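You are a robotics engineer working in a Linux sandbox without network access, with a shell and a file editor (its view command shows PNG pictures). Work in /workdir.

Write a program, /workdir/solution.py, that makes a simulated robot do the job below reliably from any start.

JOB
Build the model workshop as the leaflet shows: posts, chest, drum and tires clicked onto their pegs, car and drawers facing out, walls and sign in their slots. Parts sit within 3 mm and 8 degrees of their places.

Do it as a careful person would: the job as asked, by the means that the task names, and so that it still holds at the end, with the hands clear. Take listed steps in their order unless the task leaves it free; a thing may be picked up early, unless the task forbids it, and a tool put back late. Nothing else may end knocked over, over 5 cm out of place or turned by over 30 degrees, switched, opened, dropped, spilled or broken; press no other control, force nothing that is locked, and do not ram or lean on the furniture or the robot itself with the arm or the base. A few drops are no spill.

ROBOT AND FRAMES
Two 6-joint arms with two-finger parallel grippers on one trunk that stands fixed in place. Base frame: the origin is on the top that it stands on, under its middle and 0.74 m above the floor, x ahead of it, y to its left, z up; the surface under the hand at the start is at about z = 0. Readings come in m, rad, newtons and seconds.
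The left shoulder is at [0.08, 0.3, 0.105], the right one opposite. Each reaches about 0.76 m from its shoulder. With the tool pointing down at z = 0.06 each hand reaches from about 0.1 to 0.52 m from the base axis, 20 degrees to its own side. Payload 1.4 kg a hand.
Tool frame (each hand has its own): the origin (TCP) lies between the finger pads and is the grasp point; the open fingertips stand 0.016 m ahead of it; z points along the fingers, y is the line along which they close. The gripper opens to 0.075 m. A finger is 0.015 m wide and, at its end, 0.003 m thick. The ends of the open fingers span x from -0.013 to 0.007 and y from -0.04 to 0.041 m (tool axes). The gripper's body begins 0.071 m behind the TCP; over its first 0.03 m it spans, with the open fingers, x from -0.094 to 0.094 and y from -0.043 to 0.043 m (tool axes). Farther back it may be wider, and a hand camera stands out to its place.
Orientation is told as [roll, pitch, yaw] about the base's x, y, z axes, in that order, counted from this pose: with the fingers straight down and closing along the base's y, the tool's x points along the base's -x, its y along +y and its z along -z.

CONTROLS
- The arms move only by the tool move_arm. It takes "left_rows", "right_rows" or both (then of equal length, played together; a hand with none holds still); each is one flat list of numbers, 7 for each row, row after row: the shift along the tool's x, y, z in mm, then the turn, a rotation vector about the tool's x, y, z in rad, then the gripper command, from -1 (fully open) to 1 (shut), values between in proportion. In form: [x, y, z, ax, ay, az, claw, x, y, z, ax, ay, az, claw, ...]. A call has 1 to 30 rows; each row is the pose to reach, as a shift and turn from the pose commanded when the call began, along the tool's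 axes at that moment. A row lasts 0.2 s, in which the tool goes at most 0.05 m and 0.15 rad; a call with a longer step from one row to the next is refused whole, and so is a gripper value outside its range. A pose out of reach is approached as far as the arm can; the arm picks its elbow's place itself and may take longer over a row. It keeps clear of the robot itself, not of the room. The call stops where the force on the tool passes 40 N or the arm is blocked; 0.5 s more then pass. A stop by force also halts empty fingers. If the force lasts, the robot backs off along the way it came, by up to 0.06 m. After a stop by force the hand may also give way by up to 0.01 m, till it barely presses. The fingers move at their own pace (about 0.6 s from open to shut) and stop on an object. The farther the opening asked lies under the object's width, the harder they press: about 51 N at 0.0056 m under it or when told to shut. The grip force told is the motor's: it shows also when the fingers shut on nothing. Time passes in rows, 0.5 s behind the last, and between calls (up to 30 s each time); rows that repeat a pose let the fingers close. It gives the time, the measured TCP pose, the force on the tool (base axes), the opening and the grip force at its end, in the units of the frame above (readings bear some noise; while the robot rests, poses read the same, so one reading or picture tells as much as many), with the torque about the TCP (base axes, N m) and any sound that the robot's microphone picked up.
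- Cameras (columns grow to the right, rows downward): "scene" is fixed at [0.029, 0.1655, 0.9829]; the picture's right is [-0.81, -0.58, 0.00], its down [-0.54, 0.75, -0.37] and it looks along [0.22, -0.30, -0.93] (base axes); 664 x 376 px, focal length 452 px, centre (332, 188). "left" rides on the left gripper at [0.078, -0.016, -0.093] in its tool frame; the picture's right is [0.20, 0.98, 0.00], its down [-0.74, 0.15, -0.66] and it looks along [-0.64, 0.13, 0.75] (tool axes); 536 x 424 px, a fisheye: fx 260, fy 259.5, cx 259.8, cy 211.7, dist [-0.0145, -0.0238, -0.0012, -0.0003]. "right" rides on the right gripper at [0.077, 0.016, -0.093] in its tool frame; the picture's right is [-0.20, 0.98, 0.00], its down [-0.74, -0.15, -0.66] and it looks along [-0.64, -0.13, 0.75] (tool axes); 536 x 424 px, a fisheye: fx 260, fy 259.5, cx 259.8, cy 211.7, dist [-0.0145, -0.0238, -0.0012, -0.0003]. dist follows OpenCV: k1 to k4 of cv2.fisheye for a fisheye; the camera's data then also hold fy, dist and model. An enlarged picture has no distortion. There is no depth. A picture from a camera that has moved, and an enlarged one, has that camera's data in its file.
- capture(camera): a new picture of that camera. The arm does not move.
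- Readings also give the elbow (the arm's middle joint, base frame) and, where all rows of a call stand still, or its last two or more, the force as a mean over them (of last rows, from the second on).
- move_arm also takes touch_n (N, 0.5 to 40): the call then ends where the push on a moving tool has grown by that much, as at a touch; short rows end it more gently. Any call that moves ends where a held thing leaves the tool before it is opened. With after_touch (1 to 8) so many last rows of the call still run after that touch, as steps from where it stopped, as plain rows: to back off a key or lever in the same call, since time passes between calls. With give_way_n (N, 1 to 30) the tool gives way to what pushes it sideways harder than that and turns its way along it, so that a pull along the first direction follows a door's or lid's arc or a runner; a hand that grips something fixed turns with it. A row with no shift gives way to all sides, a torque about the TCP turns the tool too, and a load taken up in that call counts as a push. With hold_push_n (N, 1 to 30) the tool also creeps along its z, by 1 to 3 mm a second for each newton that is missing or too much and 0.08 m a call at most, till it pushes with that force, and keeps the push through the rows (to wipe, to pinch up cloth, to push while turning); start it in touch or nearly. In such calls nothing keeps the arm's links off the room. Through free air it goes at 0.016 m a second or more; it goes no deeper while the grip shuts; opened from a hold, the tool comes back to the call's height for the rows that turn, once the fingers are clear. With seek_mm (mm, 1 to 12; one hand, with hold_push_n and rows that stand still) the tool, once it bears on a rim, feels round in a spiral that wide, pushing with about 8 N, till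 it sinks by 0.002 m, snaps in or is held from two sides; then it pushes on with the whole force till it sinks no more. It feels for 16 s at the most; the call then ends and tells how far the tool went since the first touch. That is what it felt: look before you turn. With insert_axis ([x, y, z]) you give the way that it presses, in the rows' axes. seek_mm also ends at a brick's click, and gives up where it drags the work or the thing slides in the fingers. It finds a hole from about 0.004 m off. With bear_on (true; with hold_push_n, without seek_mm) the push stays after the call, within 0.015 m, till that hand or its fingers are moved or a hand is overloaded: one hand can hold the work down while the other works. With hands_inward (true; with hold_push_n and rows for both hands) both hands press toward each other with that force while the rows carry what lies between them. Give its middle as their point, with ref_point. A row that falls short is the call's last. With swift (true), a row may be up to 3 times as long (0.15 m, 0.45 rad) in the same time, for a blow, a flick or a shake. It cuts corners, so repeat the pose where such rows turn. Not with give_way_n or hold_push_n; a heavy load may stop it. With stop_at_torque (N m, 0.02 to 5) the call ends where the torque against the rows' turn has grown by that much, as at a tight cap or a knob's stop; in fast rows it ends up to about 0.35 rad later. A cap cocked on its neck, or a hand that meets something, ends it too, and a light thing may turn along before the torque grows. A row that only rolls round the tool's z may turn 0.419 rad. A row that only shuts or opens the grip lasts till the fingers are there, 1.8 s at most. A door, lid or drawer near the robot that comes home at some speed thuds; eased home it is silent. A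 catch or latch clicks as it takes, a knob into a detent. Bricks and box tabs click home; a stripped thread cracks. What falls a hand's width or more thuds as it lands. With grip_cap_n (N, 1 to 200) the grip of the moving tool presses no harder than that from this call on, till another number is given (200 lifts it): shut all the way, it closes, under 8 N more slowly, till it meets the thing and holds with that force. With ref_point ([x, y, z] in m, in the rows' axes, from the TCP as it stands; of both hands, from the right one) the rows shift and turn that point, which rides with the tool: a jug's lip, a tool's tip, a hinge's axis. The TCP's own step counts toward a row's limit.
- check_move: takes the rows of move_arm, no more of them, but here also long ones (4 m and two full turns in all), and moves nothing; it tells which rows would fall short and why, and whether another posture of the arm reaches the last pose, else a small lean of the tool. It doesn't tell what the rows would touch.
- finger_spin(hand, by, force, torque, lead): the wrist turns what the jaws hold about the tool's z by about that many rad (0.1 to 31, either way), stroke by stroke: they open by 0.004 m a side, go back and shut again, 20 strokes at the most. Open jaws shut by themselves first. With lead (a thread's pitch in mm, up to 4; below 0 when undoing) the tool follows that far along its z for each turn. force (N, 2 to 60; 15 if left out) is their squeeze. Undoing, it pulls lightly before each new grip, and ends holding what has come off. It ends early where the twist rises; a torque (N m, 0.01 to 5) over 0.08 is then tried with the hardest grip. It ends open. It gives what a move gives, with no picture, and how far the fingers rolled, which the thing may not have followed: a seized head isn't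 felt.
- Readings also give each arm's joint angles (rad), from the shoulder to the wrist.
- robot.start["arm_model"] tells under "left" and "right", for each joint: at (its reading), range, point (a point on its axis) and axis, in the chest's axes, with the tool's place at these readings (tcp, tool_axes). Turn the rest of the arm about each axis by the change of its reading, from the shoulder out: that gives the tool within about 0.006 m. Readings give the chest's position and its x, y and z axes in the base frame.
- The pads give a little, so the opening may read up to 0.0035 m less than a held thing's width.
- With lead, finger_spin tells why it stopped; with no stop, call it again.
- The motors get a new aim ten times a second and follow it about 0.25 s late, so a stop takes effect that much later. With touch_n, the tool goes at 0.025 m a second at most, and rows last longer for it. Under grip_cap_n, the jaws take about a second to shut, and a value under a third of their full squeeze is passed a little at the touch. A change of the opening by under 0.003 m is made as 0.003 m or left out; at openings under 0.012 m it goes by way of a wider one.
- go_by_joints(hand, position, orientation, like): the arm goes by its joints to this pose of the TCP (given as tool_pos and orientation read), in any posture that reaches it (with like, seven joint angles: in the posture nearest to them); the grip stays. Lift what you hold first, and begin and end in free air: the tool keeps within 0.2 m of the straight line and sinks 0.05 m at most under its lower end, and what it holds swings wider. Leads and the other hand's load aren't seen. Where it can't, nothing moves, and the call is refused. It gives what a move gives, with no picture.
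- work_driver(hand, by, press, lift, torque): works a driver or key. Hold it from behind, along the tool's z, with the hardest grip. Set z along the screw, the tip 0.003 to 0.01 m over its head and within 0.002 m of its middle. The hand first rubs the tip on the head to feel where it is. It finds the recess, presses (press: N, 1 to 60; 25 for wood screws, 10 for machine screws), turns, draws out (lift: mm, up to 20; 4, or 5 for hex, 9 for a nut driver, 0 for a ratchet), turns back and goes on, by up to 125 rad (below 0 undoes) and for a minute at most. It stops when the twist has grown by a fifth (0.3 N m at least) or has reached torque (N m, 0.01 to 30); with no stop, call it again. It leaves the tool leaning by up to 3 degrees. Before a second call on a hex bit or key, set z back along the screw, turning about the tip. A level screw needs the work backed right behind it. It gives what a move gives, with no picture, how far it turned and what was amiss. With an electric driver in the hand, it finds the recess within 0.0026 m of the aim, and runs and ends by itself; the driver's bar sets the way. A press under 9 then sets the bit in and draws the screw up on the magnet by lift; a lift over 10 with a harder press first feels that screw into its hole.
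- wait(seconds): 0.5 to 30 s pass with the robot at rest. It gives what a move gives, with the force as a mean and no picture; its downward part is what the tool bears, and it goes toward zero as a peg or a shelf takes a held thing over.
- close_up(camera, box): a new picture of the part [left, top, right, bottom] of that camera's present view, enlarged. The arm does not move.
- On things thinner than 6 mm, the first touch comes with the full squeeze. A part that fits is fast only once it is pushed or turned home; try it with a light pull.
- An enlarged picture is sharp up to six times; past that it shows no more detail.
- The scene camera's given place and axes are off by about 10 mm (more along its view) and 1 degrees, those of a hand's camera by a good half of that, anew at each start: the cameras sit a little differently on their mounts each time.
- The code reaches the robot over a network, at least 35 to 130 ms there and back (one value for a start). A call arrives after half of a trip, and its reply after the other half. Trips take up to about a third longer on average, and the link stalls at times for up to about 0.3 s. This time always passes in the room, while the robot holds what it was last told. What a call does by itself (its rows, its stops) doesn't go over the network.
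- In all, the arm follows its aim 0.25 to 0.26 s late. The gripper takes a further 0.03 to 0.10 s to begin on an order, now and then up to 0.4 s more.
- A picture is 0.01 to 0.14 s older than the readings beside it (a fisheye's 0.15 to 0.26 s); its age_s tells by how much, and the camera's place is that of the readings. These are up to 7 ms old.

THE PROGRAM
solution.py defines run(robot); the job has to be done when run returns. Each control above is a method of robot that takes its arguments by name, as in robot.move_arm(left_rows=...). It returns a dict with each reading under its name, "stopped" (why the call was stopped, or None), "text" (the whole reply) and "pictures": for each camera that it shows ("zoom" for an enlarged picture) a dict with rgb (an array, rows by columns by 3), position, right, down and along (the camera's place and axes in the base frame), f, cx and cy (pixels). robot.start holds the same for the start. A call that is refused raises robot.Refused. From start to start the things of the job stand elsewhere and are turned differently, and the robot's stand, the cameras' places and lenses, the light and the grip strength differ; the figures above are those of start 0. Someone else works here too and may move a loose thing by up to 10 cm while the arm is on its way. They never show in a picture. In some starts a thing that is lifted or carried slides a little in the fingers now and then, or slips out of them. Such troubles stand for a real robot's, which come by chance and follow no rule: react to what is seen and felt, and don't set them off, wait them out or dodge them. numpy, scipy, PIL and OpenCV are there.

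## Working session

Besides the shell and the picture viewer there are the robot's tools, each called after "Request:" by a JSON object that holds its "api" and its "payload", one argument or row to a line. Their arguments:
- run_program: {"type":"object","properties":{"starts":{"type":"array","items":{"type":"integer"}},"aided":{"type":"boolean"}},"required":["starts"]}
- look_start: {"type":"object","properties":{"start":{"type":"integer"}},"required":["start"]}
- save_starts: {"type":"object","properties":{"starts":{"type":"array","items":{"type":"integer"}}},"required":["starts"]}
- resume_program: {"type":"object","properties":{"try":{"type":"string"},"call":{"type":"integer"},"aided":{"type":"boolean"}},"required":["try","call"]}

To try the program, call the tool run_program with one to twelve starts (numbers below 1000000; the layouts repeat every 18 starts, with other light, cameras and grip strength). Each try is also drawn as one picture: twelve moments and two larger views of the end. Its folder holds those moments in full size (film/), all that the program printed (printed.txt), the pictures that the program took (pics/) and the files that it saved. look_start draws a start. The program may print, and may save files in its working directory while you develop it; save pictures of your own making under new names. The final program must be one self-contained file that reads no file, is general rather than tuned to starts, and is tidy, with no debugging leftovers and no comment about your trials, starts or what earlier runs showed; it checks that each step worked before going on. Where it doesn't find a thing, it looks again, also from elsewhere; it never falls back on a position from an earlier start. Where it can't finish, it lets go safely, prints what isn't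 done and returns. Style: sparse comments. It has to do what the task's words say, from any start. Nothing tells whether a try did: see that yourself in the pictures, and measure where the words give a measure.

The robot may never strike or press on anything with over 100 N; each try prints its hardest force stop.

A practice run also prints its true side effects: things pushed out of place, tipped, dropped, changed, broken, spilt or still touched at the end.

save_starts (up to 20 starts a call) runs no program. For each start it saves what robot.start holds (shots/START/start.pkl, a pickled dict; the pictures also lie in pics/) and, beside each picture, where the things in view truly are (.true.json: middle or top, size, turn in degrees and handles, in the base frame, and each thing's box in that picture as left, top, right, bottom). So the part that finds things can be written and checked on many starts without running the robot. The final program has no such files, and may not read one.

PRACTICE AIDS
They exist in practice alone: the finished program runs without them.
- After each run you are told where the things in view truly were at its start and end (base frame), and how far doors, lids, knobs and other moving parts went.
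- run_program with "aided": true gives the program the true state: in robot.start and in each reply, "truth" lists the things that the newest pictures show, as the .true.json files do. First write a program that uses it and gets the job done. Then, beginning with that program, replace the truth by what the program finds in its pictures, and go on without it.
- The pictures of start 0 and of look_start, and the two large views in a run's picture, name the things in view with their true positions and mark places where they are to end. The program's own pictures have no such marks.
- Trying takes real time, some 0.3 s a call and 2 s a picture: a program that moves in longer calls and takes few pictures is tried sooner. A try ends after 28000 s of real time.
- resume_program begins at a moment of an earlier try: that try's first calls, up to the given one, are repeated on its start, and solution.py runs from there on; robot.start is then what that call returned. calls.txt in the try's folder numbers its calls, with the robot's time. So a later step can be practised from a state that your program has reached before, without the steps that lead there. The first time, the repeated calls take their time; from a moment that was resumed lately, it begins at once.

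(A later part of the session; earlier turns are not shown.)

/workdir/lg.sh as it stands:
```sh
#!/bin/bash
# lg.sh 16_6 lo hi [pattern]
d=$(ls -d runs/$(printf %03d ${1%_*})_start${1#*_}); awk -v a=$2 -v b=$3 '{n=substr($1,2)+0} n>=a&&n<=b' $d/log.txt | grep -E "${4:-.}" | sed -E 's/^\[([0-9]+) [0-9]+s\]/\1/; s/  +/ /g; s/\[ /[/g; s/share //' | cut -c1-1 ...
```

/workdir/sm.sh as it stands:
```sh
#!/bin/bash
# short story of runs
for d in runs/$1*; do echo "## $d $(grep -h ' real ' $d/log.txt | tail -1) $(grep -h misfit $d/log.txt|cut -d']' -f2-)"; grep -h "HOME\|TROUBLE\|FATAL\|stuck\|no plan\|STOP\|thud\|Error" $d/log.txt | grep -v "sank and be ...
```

Request:
{"api": "run_program", "payload": {
  "starts": [9,11,12,13,6,16,21,22,23,15,17,26],
  "aided": true
}}

```text
start 9: the program ran to its end; ended at 1095 s after 750 calls; force stops 0; side effects: none; picture: runs/018_start9/film.png
truly, at the start (base frame, m): workshop floor slab middle [0.293, 0.024, 0.013], turned -90.0 degrees; long brick wall middle [0.327, 0.334, 0.051], turned -1.0 degrees; notched brick wall middle [0.326, 0.289, 0.051], turned -1.0 degrees; notched brick wall middle [0.326, 0.244, 0.051], turned -1.0 degrees; workshop sign middle [0.334, 0.369, 0.016], turned -3.0 degrees; lift deck middle [0.307, -0.166, 0.009], turned -91.0 degrees; show coupe middle [0.327, -0.302, 0.015], turned 111.0 degrees; lift post middle [0.169, 0.155, 0.007], turned 32.0 degrees; lift post middle [0.416, -0.25, 0.009], turned 31.0 degrees; tool chest middle [0.393, -0.159, 0.016], turned -93.0 degrees; oil drum middle [0.434, -0.085, 0.01], turned -93.0 degrees; dashboard middle [0.339, 0.441, 0.017], turned -91.0 degrees; windshield middle [0.244, 0.438, 0.015], turned -91.0 degrees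; push bar middle [0.424, 0.455, 0.01], turned -91.0 degrees; open cab middle [0.246, 0.528, 0.019], turned -91.0 degrees; pickup bed middle [0.341, 0.526, 0.014], turned -91.0 degrees
truly, at the end (base frame, m): workshop floor slab middle [0.293, 0.024, 0.013], turned -90.0 degrees; long brick wall middle [0.365, 0.024, 0.053], turned -90.0 degrees; notched brick wall middle [0.293, -0.086, 0.053], turned 0.0 degrees; notched brick wall middle [0.293, 0.135, 0.053], turned 0.0 degrees; workshop sign middle [0.239, 0.023, 0.1], turned -90.0 degrees; lift deck middle [0.295, 0.061, 0.049], turned -90.0 degrees; show coupe middle [0.297, 0.063, 0.065], turned -179.0 degrees; lift post middle [0.295, 0.019, 0.04], turned 179.0 degrees; lift post middle [0.295, 0.105, 0.04], turned -157.0 degrees; tool chest middle [0.341, -0.038, 0.032], turned -90.0 degrees; oil drum middle [0.293, -0.058, 0.029], turned -152.0 degrees; tire stack middle [0.249, -0.028, 0.029], turned -7.0 degrees; windshield middle [0.244, 0.438, 0.015], turned -91.0 degrees; dashboard middle [0.339, 0.441, 0.017], turned -91.0 degrees; open cab middle [0.246, 0.528, 0.019], turned -91.0 degrees; pickup bed middle [0.341, 0.526, 0.014], turned -91.0 degrees
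the deck is not where it was
the deck has shifted
the slab is not where it was
the workshop is built

start 11: the program ran to its end; ended at 1537 s after 1015 calls; force stops 0; side effects: none; picture: runs/018_start11/film.png
truly, at the start (base frame, m): workshop floor slab middle [0.279, -0.04, 0.013], turned -162.0 degrees; long brick wall middle [0.322, 0.258, 0.051], turned 6.0 degrees; notched brick wall middle [0.326, 0.213, 0.051], turned 6.0 degrees; notched brick wall middle [0.331, 0.169, 0.051], turned 6.0 degrees; workshop sign middle [0.335, 0.124, 0.021], turned 6.0 degrees; lift deck middle [0.374, -0.239, 0.009], turned -83.0 degrees; show coupe middle [0.339, -0.376, 0.016], turned 147.0 degrees; lift post middle [0.472, -0.271, 0.009], turned -61.0 degrees; lift post middle [0.224, -0.319, 0.007], turned 140.0 degrees; tool chest middle [0.445, 0.002, 0.01], turned 75.0 degrees; oil drum middle [0.266, -0.23, 0.01], turned -140.0 degrees; tire stack middle [0.289, -0.278, 0.013], turned 9.0 degrees; dashboard middle [0.321, 0.366, 0.017], turned -84.0 degrees; windshield middle [0.227, 0.352, 0.015], turned -84.0 degrees; push bar middle [0.404, 0.39, 0.01], turned -84.0 degrees; pickup bed middle [0.313, 0.451, 0.014], turned -84.0 degrees
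truly, at the end (base frame, m): workshop floor slab middle [0.279, -0.04, 0.013], turned -162.0 degrees; long brick wall middle [0.301, -0.107, 0.053], turned -162.0 degrees; notched brick wall middle [0.384, -0.005, 0.053], turned -72.0 degrees; notched brick wall middle [0.174, -0.074, 0.053], turned -72.0 degrees; workshop sign middle [0.263, 0.012, 0.1], turned -162.0 degrees; lift deck middle [0.316, -0.029, 0.049], turned 18.0 degrees; show coupe middle [0.316, -0.028, 0.065], turned 108.0 degrees; lift post middle [0.356, -0.016, 0.04], turned 175.0 degrees; lift post middle [0.275, -0.043, 0.04], turned -82.0 degrees; tool chest middle [0.235, -0.105, 0.032], turned -163.0 degrees; oil drum middle [0.201, -0.065, 0.029], turned -102.0 degrees; tire stack middle [0.289, -0.278, 0.013], turned 9.0 degrees; open cab middle [0.218, 0.441, 0.019], turned -84.0 degrees; windshield middle [0.227, 0.352, 0.015], turned -84.0 degrees; dashboard middle [0.321, 0.366, 0.017], turned -84.0 degrees; pickup bed middle [0.313, 0.451, 0.014], turned -84.0 degrees
a sign was not found
the long wall slipped out of the hand
not done: tires

start 12: the program ran to its end; ended at 1029 s after 690 calls; force stops 0; side effects: none; picture: runs/018_start12/film.png
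truly, at the start (base frame, m): workshop floor slab middle [0.371, 0.051, 0.013], turned -85.0 degrees; long brick wall middle [0.343, 0.357, 0.051], turned 5.0 degrees; notched brick wall middle [0.347, 0.312, 0.051], turned 5.0 degrees; notched brick wall middle [0.351, 0.267, 0.051], turned 5.0 degrees; workshop sign middle [0.47, 0.121, 0.016], turned -86.0 degrees; lift deck middle [0.397, -0.172, 0.009], turned -62.0 degrees; show coupe middle [0.374, -0.299, 0.016], turned 176.0 degrees; lift post middle [0.239, -0.065, 0.009], turned -159.0 degrees; lift post middle [0.284, -0.166, 0.009], turned 173.0 degrees; tool chest middle [0.292, -0.24, 0.01], turned 42.0 degrees; oil drum middle [0.459, -0.282, 0.01], turned 106.0 degrees; tire stack middle [0.244, 0.122, 0.013], turned -37.0 degrees; dashboard middle [0.343, 0.465, 0.017], turned -85.0 degrees; push bar middle [0.426, 0.488, 0.01], turned -85.0 degrees; flat box leaflet middle [0.579, 0.421, 0.133], turned 95.0 degrees; windshield middle [0.249, 0.451, 0.015], turned -85.0 degrees
truly, at the end (base frame, m): workshop floor slab middle [0.371, 0.013, 0.013], turned -85.0 degrees; long brick wall middle [0.442, 0.02, 0.053], turned -85.0 degrees; notched brick wall middle [0.381, -0.098, 0.053], turned 5.0 degrees; notched brick wall middle [0.36, 0.122, 0.053], turned 5.0 degrees; workshop sign middle [0.317, 0.008, 0.1], turned -85.0 degrees; lift deck middle [0.369, 0.051, 0.049], turned -85.0 degrees; show coupe middle [0.369, 0.05, 0.065], turned -174.0 degrees; lift post middle [0.373, 0.008, 0.04], turned 175.0 degrees; lift post middle [0.365, 0.093, 0.04], turned -143.0 degrees; tool chest middle [0.424, -0.045, 0.032], turned -85.0 degrees; oil drum middle [0.379, -0.069, 0.029], turned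 94.0 degrees; tire stack middle [0.332, -0.043, 0.029], turned -80.0 degrees; windshield middle [0.249, 0.451, 0.015], turned -85.0 degrees; dashboard middle [0.343, 0.465, 0.017], turned -85.0 degrees; pickup bed middle [0.335, 0.549, 0.014], turned -85.0 degrees; push bar middle [0.426, 0.488, 0.01], turned -85.0 degrees
the right hand fell short
the drum did not stay as it was put
the workshop is built

start 13: the program ran to its end; ended at 2246 s after 1299 calls; force stops 0; side effects: none; picture: runs/018_start13/film.png
truly, at the start (base frame, m): workshop floor slab middle [0.345, -0.034, 0.013], turned -92.0 degrees; long brick wall middle [0.379, 0.266, 0.051], turned 0.0 degrees; notched brick wall middle [0.379, 0.221, 0.051], turned 0.0 degrees; notched brick wall middle [0.379, 0.176, 0.051], turned 0.0 degrees; workshop sign middle [0.235, 0.097, 0.016], turned 90.0 degrees; lift deck middle [0.339, -0.228, 0.009], turned -84.0 degrees; show coupe middle [0.389, -0.381, 0.015], turned 90.0 degrees; lift post middle [0.319, -0.403, 0.007], turned -103.0 degrees; lift post middle [0.253, -0.353, 0.009], turned 1.0 degrees; tool chest middle [0.484, -0.208, 0.01], turned 65.0 degrees; oil drum middle [0.233, -0.262, 0.009], turned 48.0 degrees; tire stack middle [0.471, -0.266, 0.013], turned -4.0 degrees; dashboard middle [0.388, 0.373, 0.017], turned -90.0 degrees; push bar middle [0.473, 0.389, 0.01], turned -90.0 degrees; windshield middle [0.293, 0.368, 0.015], turned -90.0 degrees; pickup bed middle [0.388, 0.458, 0.014], turned -90.0 degrees
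truly, at the end (base frame, m): workshop floor slab middle [0.345, -0.034, 0.013], turned -92.0 degrees; long brick wall middle [0.416, -0.036, 0.053], turned -92.0 degrees; notched brick wall middle [0.342, -0.144, 0.053], turned -1.0 degrees; notched brick wall middle [0.347, 0.076, 0.053], turned -1.0 degrees; workshop sign middle [0.253, 0.096, 0.008], turned 88.0 degrees; lift deck middle [0.348, 0.004, 0.049], turned -91.0 degrees; show coupe middle [0.349, 0.003, 0.065], turned 179.0 degrees; lift post middle [0.347, -0.039, 0.04], turned -55.0 degrees; lift post middle [0.349, 0.047, 0.04], turned 156.0 degrees; tool chest middle [0.391, -0.097, 0.032], turned 88.0 degrees; oil drum middle [0.343, -0.116, 0.029], turned -152.0 degrees; tire stack middle [0.3, -0.085, 0.029], turned -6.0 degrees; windshield middle [0.293, 0.368, 0.015], turned -90.0 degrees; open cab middle [0.293, 0.458, 0.019], turned -90.0 degrees; dashboard middle [0.388, 0.373, 0.017], turned -90.0 degrees; pickup bed middle [0.388, 0.458, 0.014], turned -90.0 degrees
the chest slipped out of the hand
the grip on the sign is amiss
the grip on the sign is amiss
the grip on the sign is amiss
the grip on the sign is amiss
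the grip on the sign is amiss
the sign is not where it was
the grip on the sign is amiss
the grip on the sign is amiss
the grip on the sign is amiss
the grip on the sign is amiss
the grip on the sign is amiss
the grip on the sign is amiss
the grip on the sign is amiss
the grip on the sign is amiss
the grip on the sign is amiss
the grip on the sign is amiss
the grip on the sign is amiss
the grip on the sign is amiss
the grip on the sign is amiss
the grip on the sign is amiss
the grip on the sign is amiss
the grip on the sign is amiss
the grip on the sign is amiss
the grip on the sign is amiss
the grip on the sign is amiss
the grip on the sign is amiss
the grip on the sign is amiss
the grip on the sign is amiss
the grip on the sign is amiss
the grip on the sign is amiss
the grip on the sign is amiss
the grip on the sign is amiss
the grip on the sign is amiss
the grip on the sign is amiss
the grip on the sign is amiss
the grip on the sign is amiss
the grip on the sign is amiss
the grip on the sign is amiss
the grip on the sign is amiss
the grip on the sign is amiss
the grip on the sign is amiss
the grip on the sign is amiss
not done: sign

start 6: the program ran to its end; ended at 2076 s after 1139 calls; force stops 6, the hardest at 49 N; side effects: none; picture: runs/018_start6/film.png
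truly, at the start (base frame, m): workshop floor slab middle [0.288, 0.073, 0.013], turned -168.0 degrees; long brick wall middle [0.338, 0.402, 0.051], turned 1.0 degrees; notched brick wall middle [0.339, 0.357, 0.051], turned 1.0 degrees; notched brick wall middle [0.34, 0.312, 0.051], turned 1.0 degrees; workshop sign middle [0.341, 0.267, 0.021], turned 1.0 degrees; lift deck middle [0.32, -0.126, 0.009], turned -83.0 degrees; show coupe middle [0.3, -0.255, 0.015], turned -107.0 degrees; lift post middle [0.137, 0.197, 0.007], turned -17.0 degrees; lift post middle [0.461, 0.067, 0.009], turned -166.0 degrees; oil drum middle [0.386, -0.25, 0.01], turned -75.0 degrees; tire stack middle [0.454, -0.122, 0.013], turned 112.0 degrees; model workshop leaflet middle [0.59, 0.004, 0.133], turned -89.0 degrees; flat box leaflet middle [0.578, 0.449, 0.133], turned 91.0 degrees; dashboard middle [0.346, 0.51, 0.017], turned -89.0 degrees; push bar middle [0.431, 0.526, 0.01], turned -89.0 degrees; windshield middle [0.251, 0.503, 0.015], turned -89.0 degrees
truly, at the end (base frame, m): workshop floor slab middle [0.288, 0.073, 0.013], turned -168.0 degrees; long brick wall middle [0.345, 0.379, 0.05], turned 1.0 degrees; notched brick wall middle [0.338, 0.353, 0.052], turned 1.0 degrees; notched brick wall middle [0.396, 0.095, 0.053], turned -78.0 degrees; workshop sign middle [0.341, 0.267, 0.021], turned 1.0 degrees; lift deck middle [0.326, 0.079, 0.049], turned 12.0 degrees; show coupe middle [0.325, 0.079, 0.065], turned 102.0 degrees; lift post middle [0.284, 0.07, 0.04], turned 71.0 degrees; lift post middle [0.368, 0.087, 0.04], turned -40.0 degrees; tool chest middle [0.237, 0.013, 0.032], turned -169.0 degrees; oil drum middle [0.208, 0.056, 0.029], turned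 86.0 degrees; tire stack middle [0.229, 0.105, 0.029], turned 169.0 degrees; windshield middle [0.251, 0.503, 0.015], turned -89.0 degrees; dashboard middle [0.346, 0.51, 0.017], turned -89.0 degrees; open cab middle [0.249, 0.593, 0.019], turned -89.0 degrees; pickup bed middle [0.344, 0.595, 0.014], turned -89.0 degrees
the long wall slipped out of the hand
a long wall was not found
the left hand ran into something
the grip on the side wall is amiss
the grip on the side wall is amiss
the grip on the side wall is amiss
the grip on the side wall is amiss
the grip on the side wall is amiss
the grip on the side wall is amiss
the grip on the side wall is amiss
the grip on the side wall is amiss
the grip on the side wall is amiss
the left hand ran into something
the grip on the side wall is amiss
the grip on the side wall is amiss
the grip on the side wall is amiss
the grip on the side wall is amiss
the grip on the side wall is amiss
the grip on the side wall is amiss
the left hand ran into something
the grip on the side wall is amiss
the grip on the side wall is amiss
the left arm was held up on its way
the left hand ran into something
the grip on the side wall is amiss
the left hand ran into something
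the grip on the side wall is amiss
the grip on the side wall is amiss
the grip on the side wall is amiss
the left hand ran into something
the grip on the side wall is amiss
the grip on the side wall is amiss
the grip on the side wall is amiss
the grip on the side wall is amiss
the grip on the side wall is amiss
the grip on the side wall is amiss
a side wall was not found
not done: long wall, side wall, sign

start 16: the program ran to its end; ended at 1242 s after 754 calls; force stops 0; side effects: none; picture: runs/018_start16/film.png
truly, at the start (base frame, m): workshop floor slab middle [0.237, 0.041, 0.013], turned -3.0 degrees; long brick wall middle [0.397, 0.319, 0.051], turned -3.0 degrees; notched brick wall middle [0.395, 0.274, 0.051], turned -3.0 degrees; notched brick wall middle [0.393, 0.229, 0.051], turned -3.0 degrees; workshop sign middle [0.391, 0.184, 0.021], turned -3.0 degrees; lift deck middle [0.33, -0.231, 0.009], turned -95.0 degrees; show coupe middle [0.457, -0.34, 0.015], turned -65.0 degrees; lift post middle [0.18, -0.081, 0.007], turned 36.0 degrees; lift post middle [0.457, -0.13, 0.009], turned 135.0 degrees; tool chest middle [0.219, -0.203, 0.009], turned 101.0 degrees; oil drum middle [0.468, 0.131, 0.01], turned -165.0 degrees; tire stack middle [0.438, -0.019, 0.013], turned -47.0 degrees; dashboard middle [0.412, 0.426, 0.017], turned -93.0 degrees; windshield middle [0.317, 0.425, 0.015], turned -93.0 degrees; push bar middle [0.497, 0.437, 0.01], turned -93.0 degrees; pickup bed middle [0.416, 0.511, 0.014], turned -93.0 degrees
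truly, at the end (base frame, m): workshop floor slab middle [0.237, 0.041, 0.013], turned -3.0 degrees; long brick wall middle [0.24, 0.112, 0.053], turned -3.0 degrees; notched brick wall middle [0.347, 0.035, 0.053], turned 87.0 degrees; notched brick wall middle [0.127, 0.045, 0.053], turned 87.0 degrees; workshop sign middle [0.235, -0.014, 0.1], turned -3.0 degrees; lift deck middle [0.199, 0.044, 0.049], turned -3.0 degrees; show coupe middle [0.198, 0.044, 0.065], turned -93.0 degrees; lift post middle [0.242, 0.043, 0.04], turned 68.0 degrees; lift post middle [0.156, 0.047, 0.04], turned -39.0 degrees; tool chest middle [0.301, 0.086, 0.032], turned -3.0 degrees; oil drum middle [0.319, 0.037, 0.029], turned 163.0 degrees; tire stack middle [0.287, -0.006, 0.029], turned -7.0 degrees; windshield middle [0.317, 0.425, 0.015], turned -93.0 degrees; open cab middle [0.321, 0.515, 0.019], turned -93.0 degrees; dashboard middle [0.412, 0.426, 0.017], turned -93.0 degrees; pickup bed middle [0.416, 0.511, 0.014], turned -93.0 degrees
the grip on the post is amiss
the left arm was held up on its way
the grip on the sign is amiss
the workshop is built

start 21: the program ran to its end; ended at 1051 s after 728 calls; force stops 0; side effects: none; picture: runs/018_start21/film.png
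truly, at the start (base frame, m): workshop floor slab middle [0.383, -0.009, 0.013], turned -94.0 degrees; long brick wall middle [0.376, 0.311, 0.051], turned -5.0 degrees; notched brick wall middle [0.372, 0.266, 0.051], turned -5.0 degrees; notched brick wall middle [0.367, 0.221, 0.051], turned -5.0 degrees; workshop sign middle [0.363, 0.176, 0.021], turned -5.0 degrees; lift deck middle [0.324, -0.203, 0.009], turned -100.0 degrees; show coupe middle [0.277, -0.325, 0.015], turned 76.0 degrees; lift post middle [0.188, -0.279, 0.009], turned 24.0 degrees; lift post middle [0.403, -0.294, 0.009], turned -6.0 degrees; tool chest middle [0.225, 0.061, 0.01], turned 156.0 degrees; oil drum middle [0.435, -0.181, 0.01], turned -60.0 degrees; tire stack middle [0.185, -0.101, 0.012], turned -15.0 degrees; dashboard middle [0.395, 0.417, 0.017], turned -95.0 degrees; push bar middle [0.481, 0.424, 0.01], turned -95.0 degrees; windshield middle [0.3, 0.421, 0.015], turned -95.0 degrees; pickup bed middle [0.403, 0.502, 0.014], turned -95.0 degrees
truly, at the end (base frame, m): workshop floor slab middle [0.383, -0.009, 0.013], turned -94.0 degrees; long brick wall middle [0.454, -0.014, 0.053], turned -94.0 degrees; notched brick wall middle [0.39, 0.101, 0.053], turned -4.0 degrees; notched brick wall middle [0.376, -0.119, 0.053], turned -4.0 degrees; workshop sign middle [0.329, -0.005, 0.1], turned -94.0 degrees; lift deck middle [0.388, 0.029, 0.049], turned -94.0 degrees; show coupe middle [0.388, 0.03, 0.065], turned 177.0 degrees; lift post middle [0.385, -0.014, 0.04], turned 154.0 degrees; lift post middle [0.391, 0.072, 0.04], turned -112.0 degrees; tool chest middle [0.427, -0.074, 0.032], turned -94.0 degrees; oil drum middle [0.378, -0.09, 0.029], turned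 -71.0 degrees; tire stack middle [0.336, -0.057, 0.029], turned -45.0 degrees; windshield middle [0.3, 0.421, 0.015], turned -95.0 degrees; open cab middle [0.309, 0.51, 0.019], turned -95.0 degrees; dashboard middle [0.395, 0.417, 0.017], turned -95.0 degrees; pickup bed middle [0.403, 0.502, 0.014], turned -95.0 degrees
the workshop is built

start 22: the program ran to its end; ended at 1676 s after 1132 calls; force stops 0; side effects: none; picture: runs/018_start22/film.png
truly, at the start (base frame, m): workshop floor slab middle [0.385, 0.016, 0.013], turned -95.0 degrees; long brick wall middle [0.41, 0.317, 0.051], turned -3.0 degrees; notched brick wall middle [0.408, 0.272, 0.051], turned -3.0 degrees; notched brick wall middle [0.405, 0.227, 0.051], turned -3.0 degrees; workshop sign middle [0.403, 0.183, 0.021], turned -3.0 degrees; lift deck middle [0.262, -0.188, 0.009], turned -86.0 degrees; show coupe middle [0.277, -0.315, 0.016], turned -161.0 degrees; lift post middle [0.258, -0.011, 0.009], turned 23.0 degrees; lift post middle [0.382, -0.262, 0.009], turned 142.0 degrees; tool chest middle [0.415, -0.195, 0.01], turned -103.0 degrees; oil drum middle [0.508, -0.012, 0.01], turned -137.0 degrees; tire stack middle [0.478, -0.243, 0.013], turned 176.0 degrees; dashboard middle [0.426, 0.424, 0.017], turned -93.0 degrees; windshield middle [0.331, 0.424, 0.015], turned -93.0 degrees; push bar middle [0.512, 0.435, 0.01], turned -93.0 degrees; open cab middle [0.336, 0.514, 0.019], turned -93.0 degrees
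truly, at the end (base frame, m): workshop floor slab middle [0.385, 0.017, 0.013], turned -95.0 degrees; long brick wall middle [0.455, 0.011, 0.053], turned -95.0 degrees; notched brick wall middle [0.394, 0.127, 0.053], turned -5.0 degrees; notched brick wall middle [0.375, -0.094, 0.053], turned -5.0 degrees; workshop sign middle [0.33, 0.019, 0.1], turned -95.0 degrees; lift deck middle [0.39, 0.054, 0.049], turned -95.0 degrees; show coupe middle [0.39, 0.053, 0.065], turned 175.0 degrees; lift post middle [0.386, 0.012, 0.04], turned 164.0 degrees; lift post middle [0.394, 0.097, 0.04], turned 177.0 degrees; tool chest middle [0.427, -0.049, 0.032], turned -95.0 degrees; oil drum middle [0.378, -0.065, 0.029], turned 1.0 degrees; tire stack middle [0.336, -0.031, 0.029], turned -176.0 degrees; windshield middle [0.331, 0.424, 0.015], turned -93.0 degrees; open cab middle [0.336, 0.514, 0.019], turned -93.0 degrees; dashboard middle [0.426, 0.424, 0.017], turned -93.0 degrees; pickup bed middle [0.431, 0.509, 0.014], turned -93.0 degrees
a tires was not found
the workshop is built

start 23: the program ran to its end; ended at 1373 s after 937 calls; force stops 0; side effects: none; picture: runs/018_start23/film.png
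truly, at the start (base frame, m): workshop floor slab middle [0.309, -0.007, 0.013], turned -175.0 degrees; long brick wall middle [0.343, 0.279, 0.051], turned 7.0 degrees; notched brick wall middle [0.348, 0.234, 0.051], turned 7.0 degrees; notched brick wall middle [0.354, 0.189, 0.051], turned 7.0 degrees; workshop sign middle [0.359, 0.144, 0.021], turned 7.0 degrees; lift deck middle [0.329, -0.232, 0.009], turned -79.0 degrees; show coupe middle [0.435, -0.364, 0.015], turned -52.0 degrees; lift post middle [0.512, -0.274, 0.009], turned -36.0 degrees; lift post middle [0.263, -0.369, 0.007], turned -144.0 degrees; tool chest middle [0.337, -0.321, 0.01], turned 9.0 degrees; oil drum middle [0.483, 0.025, 0.01], turned -154.0 degrees; tire stack middle [0.273, -0.126, 0.013], turned -125.0 degrees; dashboard middle [0.34, 0.386, 0.017], turned -83.0 degrees; push bar middle [0.423, 0.411, 0.01], turned -83.0 degrees; flat box leaflet middle [0.578, 0.349, 0.133], turned 97.0 degrees; windshield middle [0.246, 0.37, 0.015], turned -83.0 degrees
truly, at the end (base frame, m): workshop floor slab middle [0.308, -0.007, 0.013], turned -175.0 degrees; long brick wall middle [0.315, -0.077, 0.053], turned 5.0 degrees; notched brick wall middle [0.42, 0.004, 0.053], turned -85.0 degrees; notched brick wall middle [0.199, -0.016, 0.053], turned -85.0 degrees; workshop sign middle [0.306, 0.048, 0.1], turned 5.0 degrees; lift deck middle [0.347, -0.005, 0.049], turned 5.0 degrees; show coupe middle [0.346, -0.006, 0.065], turned 95.0 degrees; lift post middle [0.304, -0.009, 0.04], turned 133.0 degrees; lift post middle [0.389, -0.001, 0.04], turned 24.0 degrees; tool chest middle [0.251, -0.06, 0.032], turned -175.0 degrees; oil drum middle [0.227, -0.014, 0.029],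 turned 30.0 degrees; tire stack middle [0.253, 0.032, 0.029], turned -132.0 degrees; windshield middle [0.246, 0.37, 0.015], turned -83.0 degrees; open cab middle [0.236, 0.46, 0.019], turned -83.0 degrees; dashboard middle [0.34, 0.386, 0.017], turned -83.0 degrees; pickup bed middle [0.33, 0.471, 0.014], turned -83.0 degrees
the sign is not where it was
the workshop is built

start 15: the program ran to its end; ended at 1356 s after 957 calls; force stops 0; side effects: none; picture: runs/018_start15/film.png
truly, at the start (base frame, m): workshop floor slab middle [0.344, 0.097, 0.013], turned -89.0 degrees; long brick wall middle [0.346, 0.375, 0.051], turned 0.0 degrees; notched brick wall middle [0.346, 0.33, 0.051], turned 0.0 degrees; notched brick wall middle [0.346, 0.285, 0.051], turned 0.0 degrees; workshop sign middle [0.346, 0.24, 0.021], turned 0.0 degrees; lift deck middle [0.32, -0.157, 0.009], turned -84.0 degrees; show coupe middle [0.214, -0.061, 0.015], turned 178.0 degrees; lift post middle [0.136, -0.122, 0.007], turned 25.0 degrees; lift post middle [0.447, -0.172, 0.009], turned -2.0 degrees; tool chest middle [0.423, -0.091, 0.01], turned -137.0 degrees; oil drum middle [0.236, 0.019, 0.01], turned 93.0 degrees; tire stack middle [0.453, -0.033, 0.013], turned 173.0 degrees; dashboard middle [0.355, 0.482, 0.017], turned -90.0 degrees; flat box leaflet middle [0.587, 0.418, 0.133], turned 90.0 degrees; push bar middle [0.44, 0.498, 0.01], turned -90.0 degrees; windshield middle [0.26, 0.477, 0.015], turned -90.0 degrees
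truly, at the end (base frame, m): workshop floor slab middle [0.344, 0.097, 0.013], turned -89.0 degrees; long brick wall middle [0.415, 0.098, 0.053], turned -90.0 degrees; notched brick wall middle [0.343, 0.207, 0.053], turned 1.0 degrees; notched brick wall middle [0.345, -0.013, 0.053], turned 1.0 degrees; workshop sign middle [0.29, 0.098, 0.1], turned -89.0 degrees; lift deck middle [0.345, 0.135, 0.049], turned -89.0 degrees; show coupe middle [0.346, 0.134, 0.065], turned 180.0 degrees; lift post middle [0.346, 0.092, 0.04], turned -175.0 degrees; lift post middle [0.345, 0.178, 0.04], turned -173.0 degrees; tool chest middle [0.393, 0.035, 0.032], turned -89.0 degrees; oil drum middle [0.345, 0.015, 0.029], turned 173.0 degrees; tire stack middle [0.301, 0.044, 0.029], turned -158.0 degrees; windshield middle [0.26, 0.477, 0.015], turned -90.0 degrees; dashboard middle [0.355, 0.482, 0.017], turned -90.0 degrees; open cab middle [0.26, 0.567, 0.019], turned -90.0 degrees; pickup bed middle [0.355, 0.567, 0.014], turned -90.0 degrees
the workshop is built

start 17: the program ran to its end; ended at 1760 s after 1284 calls; force stops 0; side effects: none; picture: runs/018_start17/film.png
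truly, at the start (base frame, m): workshop floor slab middle [0.297, 0.073, 0.013], turned -179.0 degrees; long brick wall middle [0.334, 0.324, 0.051], turned 4.0 degrees; notched brick wall middle [0.337, 0.279, 0.051], turned 4.0 degrees; notched brick wall middle [0.341, 0.234, 0.051], turned 4.0 degrees; workshop sign middle [0.344, 0.189, 0.021], turned 4.0 degrees; lift deck middle [0.327, -0.183, 0.009], turned -96.0 degrees; show coupe middle [0.394, -0.328, 0.015], turned 54.0 degrees; lift post middle [0.241, -0.062, 0.009], turned -135.0 degrees; lift post middle [0.292, -0.094, 0.009], turned 15.0 degrees; tool chest middle [0.473, 0.023, 0.01], turned 107.0 degrees; oil drum middle [0.231, -0.215, 0.01], turned 176.0 degrees; tire stack middle [0.464, -0.19, 0.013], turned -160.0 degrees; dashboard middle [0.336, 0.431, 0.017], turned -86.0 degrees; push bar middle [0.42, 0.452, 0.01], turned -86.0 degrees; flat box leaflet middle [0.572, 0.383, 0.133], turned 94.0 degrees; windshield middle [0.242, 0.42, 0.015], turned -86.0 degrees
truly, at the end (base frame, m): workshop floor slab middle [0.297, 0.074, 0.013], turned -179.0 degrees; long brick wall middle [0.298, 0.003, 0.053], turned 1.0 degrees; notched brick wall middle [0.408, 0.075, 0.053], turned -89.0 degrees; notched brick wall middle [0.187, 0.072, 0.053], turned -90.0 degrees; workshop sign middle [0.297, 0.128, 0.1], turned 1.0 degrees; lift deck middle [0.336, 0.072, 0.049], turned 1.0 degrees; show coupe middle [0.336, 0.07, 0.065], turned 90.0 degrees; lift post middle [0.378, 0.073, 0.04], turned -40.0 degrees; lift post middle [0.292, 0.072, 0.04], turned -158.0 degrees; tool chest middle [0.236, 0.025, 0.032], turned -179.0 degrees; oil drum middle [0.215, 0.073, 0.029], turned 175.0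 degrees; tire stack middle [0.245, 0.117, 0.029], turned -154.0 degrees; dashboard middle [0.336, 0.431, 0.017], turned -86.0 degrees; push bar middle [0.42, 0.452, 0.01], turned -86.0 degrees; fuel tank middle [0.414, 0.532, 0.014], turned -86.0 degrees; flat box leaflet middle [0.572, 0.383, 0.133], turned 94.0 degrees
the side wall does not go into its place
the slab is not where it was
the workshop is built

start 26: the program ran to its end; ended at 1398 s after 773 calls; force stops 1, the hardest at 45 N; side effects: none; picture: runs/018_start26/film.png
truly, at the start (base frame, m): workshop floor slab middle [0.286, -0.005, 0.013], turned 1.0 degrees; long brick wall middle [0.325, 0.271, 0.051], turned 4.0 degrees; notched brick wall middle [0.329, 0.226, 0.051], turned 4.0 degrees; notched brick wall middle [0.332, 0.181, 0.051], turned 4.0 degrees; workshop sign middle [0.336, 0.137, 0.021], turned 4.0 degrees; lift deck middle [0.399, -0.181, 0.009], turned -122.0 degrees; show coupe middle [0.433, -0.371, 0.015], turned 57.0 degrees; lift post middle [0.204, -0.138, 0.008], turned 164.0 degrees; lift post middle [0.268, -0.315, 0.009], turned 63.0 degrees; tool chest middle [0.272, -0.218, 0.01], turned -78.0 degrees; oil drum middle [0.348, -0.364, 0.01], turned 115.0 degrees; tire stack middle [0.274, -0.37, 0.013], turned -57.0 degrees; dashboard middle [0.327, 0.379, 0.017], turned -86.0 degrees; push bar middle [0.411, 0.4, 0.01], turned -86.0 degrees; flat box leaflet middle [0.563, 0.332, 0.133], turned 94.0 degrees; windshield middle [0.233, 0.367, 0.015], turned -86.0 degrees
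truly, at the end (base frame, m): workshop floor slab middle [0.319, -0.125, 0.013], turned -11.0 degrees; long brick wall middle [0.349, -0.011, 0.013], turned -11.0 degrees; notched brick wall middle [0.329, 0.226, 0.051], turned 4.0 degrees; notched brick wall middle [0.162, -0.052, 0.013], turned 53.0 degrees; workshop sign middle [0.336, 0.137, 0.021], turned 4.0 degrees; lift deck middle [0.283, -0.116, 0.05], turned -11.0 degrees; show coupe middle [0.277, -0.133, 0.064], turned -101.0 degrees; lift post middle [0.24, -0.108, 0.04], turned 178.0 degrees; lift post middle [0.324, -0.124, 0.04], turned -86.0 degrees; tool chest middle [0.389, -0.09, 0.032], turned -12.0 degrees; oil drum middle [0.399, -0.141, 0.029], turned 123.0 degrees; tire stack middle [0.362, -0.178, 0.029], turned -65.0 degrees; open cab middle [0.226, 0.457, 0.019], turned -86.0 degrees; windshield middle [0.233, 0.367, 0.015], turned -86.0 degrees; dashboard middle [0.327, 0.379, 0.017], turned -86.0 degrees; pickup bed middle [0.321, 0.464, 0.014], turned -86.0 degrees
the slab is not where it was
the right hand ran into something
the slab is not where it was
the slab is not where it was
the slab was not found
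the right arm was held up on its way
the right arm was held up on its way
the right arm was held up on its way
the right arm was held up on its way
the slab was not found
the slab was not found
the slab was not found
the slab was not found
the slab was not found
the slab was not found
the slab was not found
the slab was not found
the slab was not found
the slab was not found
the slab was not found
the slab is not where it was
the slab was not found
the slab is not where it was
the slab was not found
the slab is not where it was
the slab was not found
the slab is not where it was
not done: side wall, side wall, sign
```

```bash
cd /workdir && ./sm.sh 018 | cut -c1-900; cat snap.py; ls runs/018_start26 | head -8; ls runs/018_start26/pics | wc -l
```

```text
## runs/018_start11 [1014 1537s] real 3097  misfit 74 []
post:2 post:0 deck:0 car:0 chest:0 | @571 ==== stuck tires drum:1 | @656 STOP (left hand): the held thing left the tool; the commanded pose is now the | @656 TROUBLE the long wall slipped out of the hand long wall:0 side wall:0 side wall:0 sign:0 sign:2 
## runs/018_start12 [689 1029s] real 2103  misfit 45 []
post:0 post:0 | @216 TROUBLE the right hand fell short deck:0 car:0 chest:0 tires:0 | @396 TROUBLE the drum did not stay as it was put drum:1 long wall:0 side wall:0 side wall:0 sign:0 
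## runs/018_start13 [1298 2245s] real 3779  misfit 45 []
post:0 post:0 deck:0 car:0 car:0 | @386 STOP (right hand): the held thing left the tool; the commanded pose is now th | @386 TROUBLE the chest slipped out of the hand chest:0 tires:0 drum:0 long wall:0 side wall:0 side wall:0 | @777 TROUBLE the grip on the sign is amiss | @810 TROUBLE the grip on the sign is amiss | @824 TROUBLE the grip on the sign is amiss | @836 TROUBLE the grip on the sign is amiss | @849 TROUBLE the grip on the sign is amiss | @856 TROUBLE the sign is not where it was | @867 TROUBLE the grip on the sign is amiss | @877 TROUBLE the grip on the sign is amiss | @887 TROUBLE the grip on the sign is amiss | @900 TROUBLE the grip on the sign is amiss | @911 TROUBLE the grip on the sign is amiss | @925 TROUBLE the grip on the sign is amiss | @937 TROUBLE the grip on the sign is amiss | @949 TROUBLE the grip on the sign is amiss | @963 TROUBLE the grip on the sign is amiss 
## runs/018_start15 [956 1356s] real 2958  misfit 37 []
post:2 post:0 deck:0 car:0 car:0 chest:0 tires:0 drum:1 long wall:2 side wall:0 side wall:0 sign:0 
## runs/018_start16 [753 1242s] real 2453  misfit 49 []
post:0 | @165 TROUBLE the grip on the post is amiss | @189 TROUBLE the left arm was held up on its way post:0 deck:0 car:0 chest:0 tires:0 drum:0 long wall:0 side wall:0 side wall:0 | @675 TROUBLE the grip on the sign is amiss sign:0 
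## runs/018_start17 [1283 1760s] real 4260  misfit 45 []
post:0 post:0 deck:0 car:0 chest:0 tires:0 drum:0 long wall:1 side wall:3 | @1011 TROUBLE the side wall does not go into its place side wall:3 sign:0 | @1266 TROUBLE the slab is not where it was 
## runs/018_start21 [727 1051s] real 2126  misfit 35 []
post:1 post:0 deck:0 car:0 chest:0 tires:0 drum:1 long wall:0 side wall:0 side wall:0 sign:0 
## runs/018_start22 [1131 1676s] real 3321  misfit 61 []
post:1 post:3 deck:0 car:0 chest:0 tires:0 drum:2 long wall:0 side wall:0 side wall:0 sign:1 
## runs/018_start23 [936 1373s] real 2857  misfit 54 []
post:0 post:1 deck:0 car:0 chest:0 tires:0 drum:0 long wall:2 side wall:0 side wall:0 | @785 TROUBLE the sign is not where it was sign:1 
## runs/018_start26 [772 1398s] real 2821  misfit 65 []
post:0 post:1 deck:0 car:0 chest:1 tires:0 drum:0 long wall:0 | @552 TROUBLE the slab is not where it was | @583 STOP (right hand): the force on the tool passed its limit at 45 N (the reading | @583 TROUBLE the right hand ran into something | @588 TROUBLE the slab is not where it was | @606 TROUBLE the slab is not where it was | @614 TROUBLE the slab was not found | @621 TROUBLE the right arm was held up on its way | @625 TROUBLE the right arm was held up on its way | @626 TROUBLE the right arm was held up on its way | @627 TROUBLE the right arm was held up on its way | @637 TROUBLE the slab was not found | @646 TROUBLE the slab was not found | @654 TROUBLE the slab was not found | @664 TROUBLE the slab was not found | @672 TROUBLE the slab was not found | @689 TROUBLE the slab was not found | @695 TROUBLE the slab was not found | @705 TROUBLE the slab was not found | @714 TROUBLE the sl
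## runs/018_start6 [1138 2076s] real 3859  misfit 70 []
post:0 post:0 deck:0 car:0 chest:0 tires:0 drum:0 | @467 STOP (left hand): the held thing left the tool; the commanded pose is now the | @467 SOUND thud | @467 TROUBLE the long wall slipped out of the hand | @469 ==== stuck long wall side wall:2 | @616 STOP (left hand): the force on the tool passed its limit at 48 N (the readings | @616 TROUBLE the left hand ran into something | @627 TROUBLE the grip on the side wall is amiss | @642 TROUBLE the grip on the side wall is amiss | @657 TROUBLE the grip on the side wall is amiss | @674 TROUBLE the grip on the side wall is amiss | @696 TROUBLE the grip on the side wall is amiss | @711 TROUBLE the grip on the side wall is amiss | @726 TROUBLE the grip on the side wall is amiss | @741 TROUBLE the grip on the side wall is amiss | @763 TROUBLE the grip on the side wall is amiss | @778 STOP (left hand): the force on the tool passed its limit at 46 
## runs/018_start9 [749 1095s] real 2385  misfit 52 []
post:0 post:2 | @275 TROUBLE the deck is not where it was | @279 TROUBLE the deck has shifted deck:0 car:0 chest:0 tires:0 drum:0 long wall:0 side wall:0 side wall:1 sign:0 sign:0 | @748 TROUBLE the slab is not where it was 
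from rep import *
import dev
dev.LOG=dev.SHOW=lambda *a:None
KINDS={k.name:k for k in (SLAB,POST,DRUM,TIRES,CHEST,DECK,CAR,LONG_WALL,SIDE_WALL,SIGN)}
def rdir(r): return f'/workdir/runs/{int(r.split("_")[0]):03d}_start{r.split("_")[1]}'
@functools.cache
def snaps(r): return pickle.load(open(rdir(r)+'/snaps.pkl','rb'))
@functools.cache
def recs(r): return records(rdir(r))
def at(r,n):
    "job and view at picture n"
    d=rdir(r);s=snaps(r)[n]
    job=Job(type('R',(),dict(start=withpics(d,0,recs(r)[0][2]),Refused=ZeroDivisionError)))
    for a,x in zip(job.arms,s['arms']): a.__dict__.update(x)
    job.rack=s['rack']
    if job.rack is not None: job.fixed=furniture(job.rack)
    if s['slab'] is not None: job.slab=Thing(SLAB,s['slab'],False)
    for name,local,parent,astray,seat in s['things']:
        t=job.slab if name=='slab' else Thing(KINDS[name],local,astray);t.seat=None if seat is None else next(x for k,x in STEPS if np.allclose(x,seat,atol=2e-3))
        if parent: t.parent=job.slab if parent=='slab' else job.arms[HANDS.index(parent)]
        if parent in HANDS: t.parent.held=t
        job.things.append(t)
    p=list(withpics(d,n,recs(r)[n][2])['pictures'].values())[0];v=View(p,s['T']);v.arm=job.arms[HANDS.index(s['hand'])];v.q=s['q'];v.width=v.arm.width
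    return job,v
def truth(r,n,name): return [t for t in recs(r)[n][2].get('truth',[]) if name in t['name']]
def grid(ims,cols,sc=1,out='v/a.png'):
    ims=[cv2.resize(i,None,fx=sc,fy=sc,interpolation=cv2.INTER_AREA) for i in ims];h=max(i.shape[0] for i in ims);w=max(i.shape[1] for i in ims)
    G=np.zeros((h*-(-len(ims)//cols),w*cols,3),np.uint8)
    for k,i in enumerate(ims): G[k//cols*h:k//cols*h+i.shape[0],k%cols*w:k%cols*w+i.shape[1]]=i if i.ndim==3 else i[...,None]
    cv2.imwrite(out,G)
calls.txt
cases.pkl
film
film.png
log.txt
o0053_first long wall.jpg
o0055_first side wall.jpg
o0058_more side wall.jpg
510
```

```bash
cd /workdir && ./lg.sh 18_26 500 630 | grep -v "   miss" | head -70
```

```text
500 slab 0.97 n 670 [-0.49 -0.45 -0.67 0.36 0.16 -0.09]
500 miss [-2.43 -2.2 22.67 -2.46 -0.27 19.72] [0.39 0.85 0.55] [-1. 0.5 -0.9]
506 gauge long wall 0.80 n 334 [0.29 -0.03 0.38 0.37 0.21 -0.3 ]
507 slab 0.97 n 634 [0.89 1.11 0.23 -0.05 -0.04 0.21]
507 miss [2.01 0.5 13.4 2.01 0.5 14.54] [-0.06 -0.33 0. ] [3.1 0. -0.3]
515 gauge long wall 0.78 n 327 [0.22 -0.06 0.3 0.39 -0.07 -0.28]
516 slab 0.97 n 623 [0.61 0.56 -0.07 0.01 0.06 0.09]
516 miss [0.21 0.42 11.16 0.21 0.4 10.89] [0.08 0.08 -0. ] [-0.9 0.5 -0.6]
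517 light
517 miss [0.88 -0.19 -1.5 0.87 -0.39 -2.17] [0.09 0.19 -0.06] [1.6 -2.4 4.5]
517 miss [0.88 -0.19 -1.5 0.87 -0.39 -2.17] [0.09 0.19 -0.06] [1.6 -2.4 4.5]
520 gauge long wall 0.77 n 322 [-0.05 -0.06 -0.44 0.47 -0.44 -0.4 ]
521 slab 0.98 n 607 [-0.01 -0.28 0.1 -0.02 0.04 0.03]
521 eased
521 miss [-0.78 -0.68 0.23 -0.78 -0.07 -0.36] [-0.1 0.17 0.17] [-1.8 1. -1.2]
521 HOME long wall 0
522 opened [-0.51 -0.54 -0. -0.01 0. -0. ] [0.1 0.1 0.1]
524 slab 0.98 n 562 [0.39 0.1 0.15 -0.03 -0.13 0. ]
525 look long wall 0.67 n 248 [0.27 -0.38 -0.04 -0.42 -0.35 -0.01]
525 inspected long wall 0.7 0.6
525 ==== side wall right seat 3.0 (1, 22) (1, 22) tilt 48
528 look side wall 0.87 n 328 [-0.78 -0.22 1.52 0.19 0.49 -0.51]
535 shut 4.2 [2.67 -1.96 2.21 0.35 0.18 -0.45]
539 gauge side wall 0.67 n 233 [-2.74 -0.09 1.55 0.09 -1.6 -0.45]
540 slab 0.93 n 808 [-0.33 1.3 1.31 0.8 0.17 -0.02]
540 miss [-3.53 -2.45 21.41 -3.55 -3.13 23.19] [-0.51 -0.93 -0.36] [-0.5 -1.3 2.7]
550 gauge side wall 0.65 n 226 [-1.35 -0.01 -0.07 0.27 2.46 -0.52]
551 slab 0.65 n 576 [-2.52 -7.68 -5.54 -1.25 -0.5 -0.84]
552 slab 0.46 n 62 [-3.03 -3.63 -1.2 -1.02 -0.76 -0.58]
552 TROUBLE the slab is not where it was
555 slab 0.78 n 232 [0.15 -2.06 -1.65 -1.03 -0.57 -0.38]
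555 ==== side wall right seat 2.2 (1, 22) (1, 22) tilt 48
557 gauge side wall 0.68 n 218 [0.42 -0.01 0.68 0.04 -2.9 -0.17]
558 slab 0.92 n 800 [-1.31 2.2 1.4 0.95 0.56 0.54]
558 miss [-0.48 -1.71 21.33 -0.68 -3.36 27.75] [-0.31 -3.35 -0.87] [0.1 0. 5.4]
568 gauge side wall 0.70 n 237 [-1.74 -0.08 -0.64 0.03 4.37 -0.54]
569 slab 0.89 n 762 [0.45 -6.12 -3.53 -0.83 0.33 -0.39]
569 miss [-3.07 -0.69 21.97 -3.23 0.39 16.15] [-0.47 3.03 0.58] [-1.2 5.1 10.9]
579 gauge side wall 0.66 n 202 [-0.51 0.03 -0.86 -0.83 2.8 0. ]
580 slab 0.79 n 680 [-2.39 -3.44 -7.92 -0.85 0.7 -0.03]
580 miss [0.07 -3.09 20.37 0.03 -2.76 17.35] [-0.53 1.57 0.18] [-3.3 -1.4 22.4]
583 STOP stopped in row 2 (right hand): the force on the tool passed its limit at 45 N (the reading
583 TROUBLE the right hand ran into something
584 ==== side wall right seat 2.7 (1, 21) (1, 21) tilt 53
586 gauge side wall 0.66 n 186 [-1.62 -0.1 2.1 -0.03 6.92 -0.69]
587 slab 0.28 n 247 [4.75 3.88 9.9 0.74 -1.22 -0.18]
588 slab 0.46 n 49 [2.43 -0.71 9.83 0.64 -1.57 -0.41]
588 TROUBLE the slab is not where it was
591 slab 0.95 n 237 [3. 8.71 10.6 0.71 -1.75 0.33]
591 ==== side wall right seat 3.5 (1, 20) (1, 20) tilt 60
594 gauge side wall 0.61 n 109 [-0.24 -0.12 -1.34 -0.1 0.9 -0.43]
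595 slab 0.90 n 718 [1.26 -0.56 1.5 1.22 0.74 -0.29]
595 miss [-6.15 -0.25 23.94 -6.19 0.19 21.07] [-1.16 1.49 0.25] [-0.4 -0.2 1. ]
604 gauge side wall 0.61 n 110 [-1.49 -0.04 0.23 -0.2 5.44 -0.36]
605 slab 0.59 n 485 [-1.33 -4.4 -7.56 -2.07 0.34 -0.13]
606 slab 0.43 n 55 [0.12 -3.47 -3.25 -1.16 -0.69 1.31]
606 TROUBLE the slab is not where it was
609 slab 0.14 n 39 [3.4 -0.39 -0.69 -1.37 -0.49 -0.24]
612 slab 0.14 n 34 [3.31 0.1 -1.71 -1.28 -0.61 0.43]
614 slab 0.19 n 61 [3.05 -0.42 -0.68 -1.29 -0.64 1.93]
614 TROUBLE the slab was not found
616 slab 0.15 n 28 [-0.87 -0.38 -1.58 -1.28 -0.49 -0.72]
618 slab 0.11 n 34 [-0.53 5.76 -2.13 -1.23 -0.56 -0.03]
620 slab 0.14 n 27 [-1.24 1.93 -1.37 -1.3 -0.59 0.71]
621 TROUBLE the right arm was held up on its way
624 slab 0.18 n 51 [0.78 1.48 -0.02 -1.38 -0.73 0.66]
625 TROUBLE the right arm was held up on its way
626 TROUBLE the right arm was held up on its way
627 TROUBLE the right arm was held up on its way
629 slab 0.14 n 42 [2.25 -1.94 -1.84 -1.25 -0.57 0.31]
```

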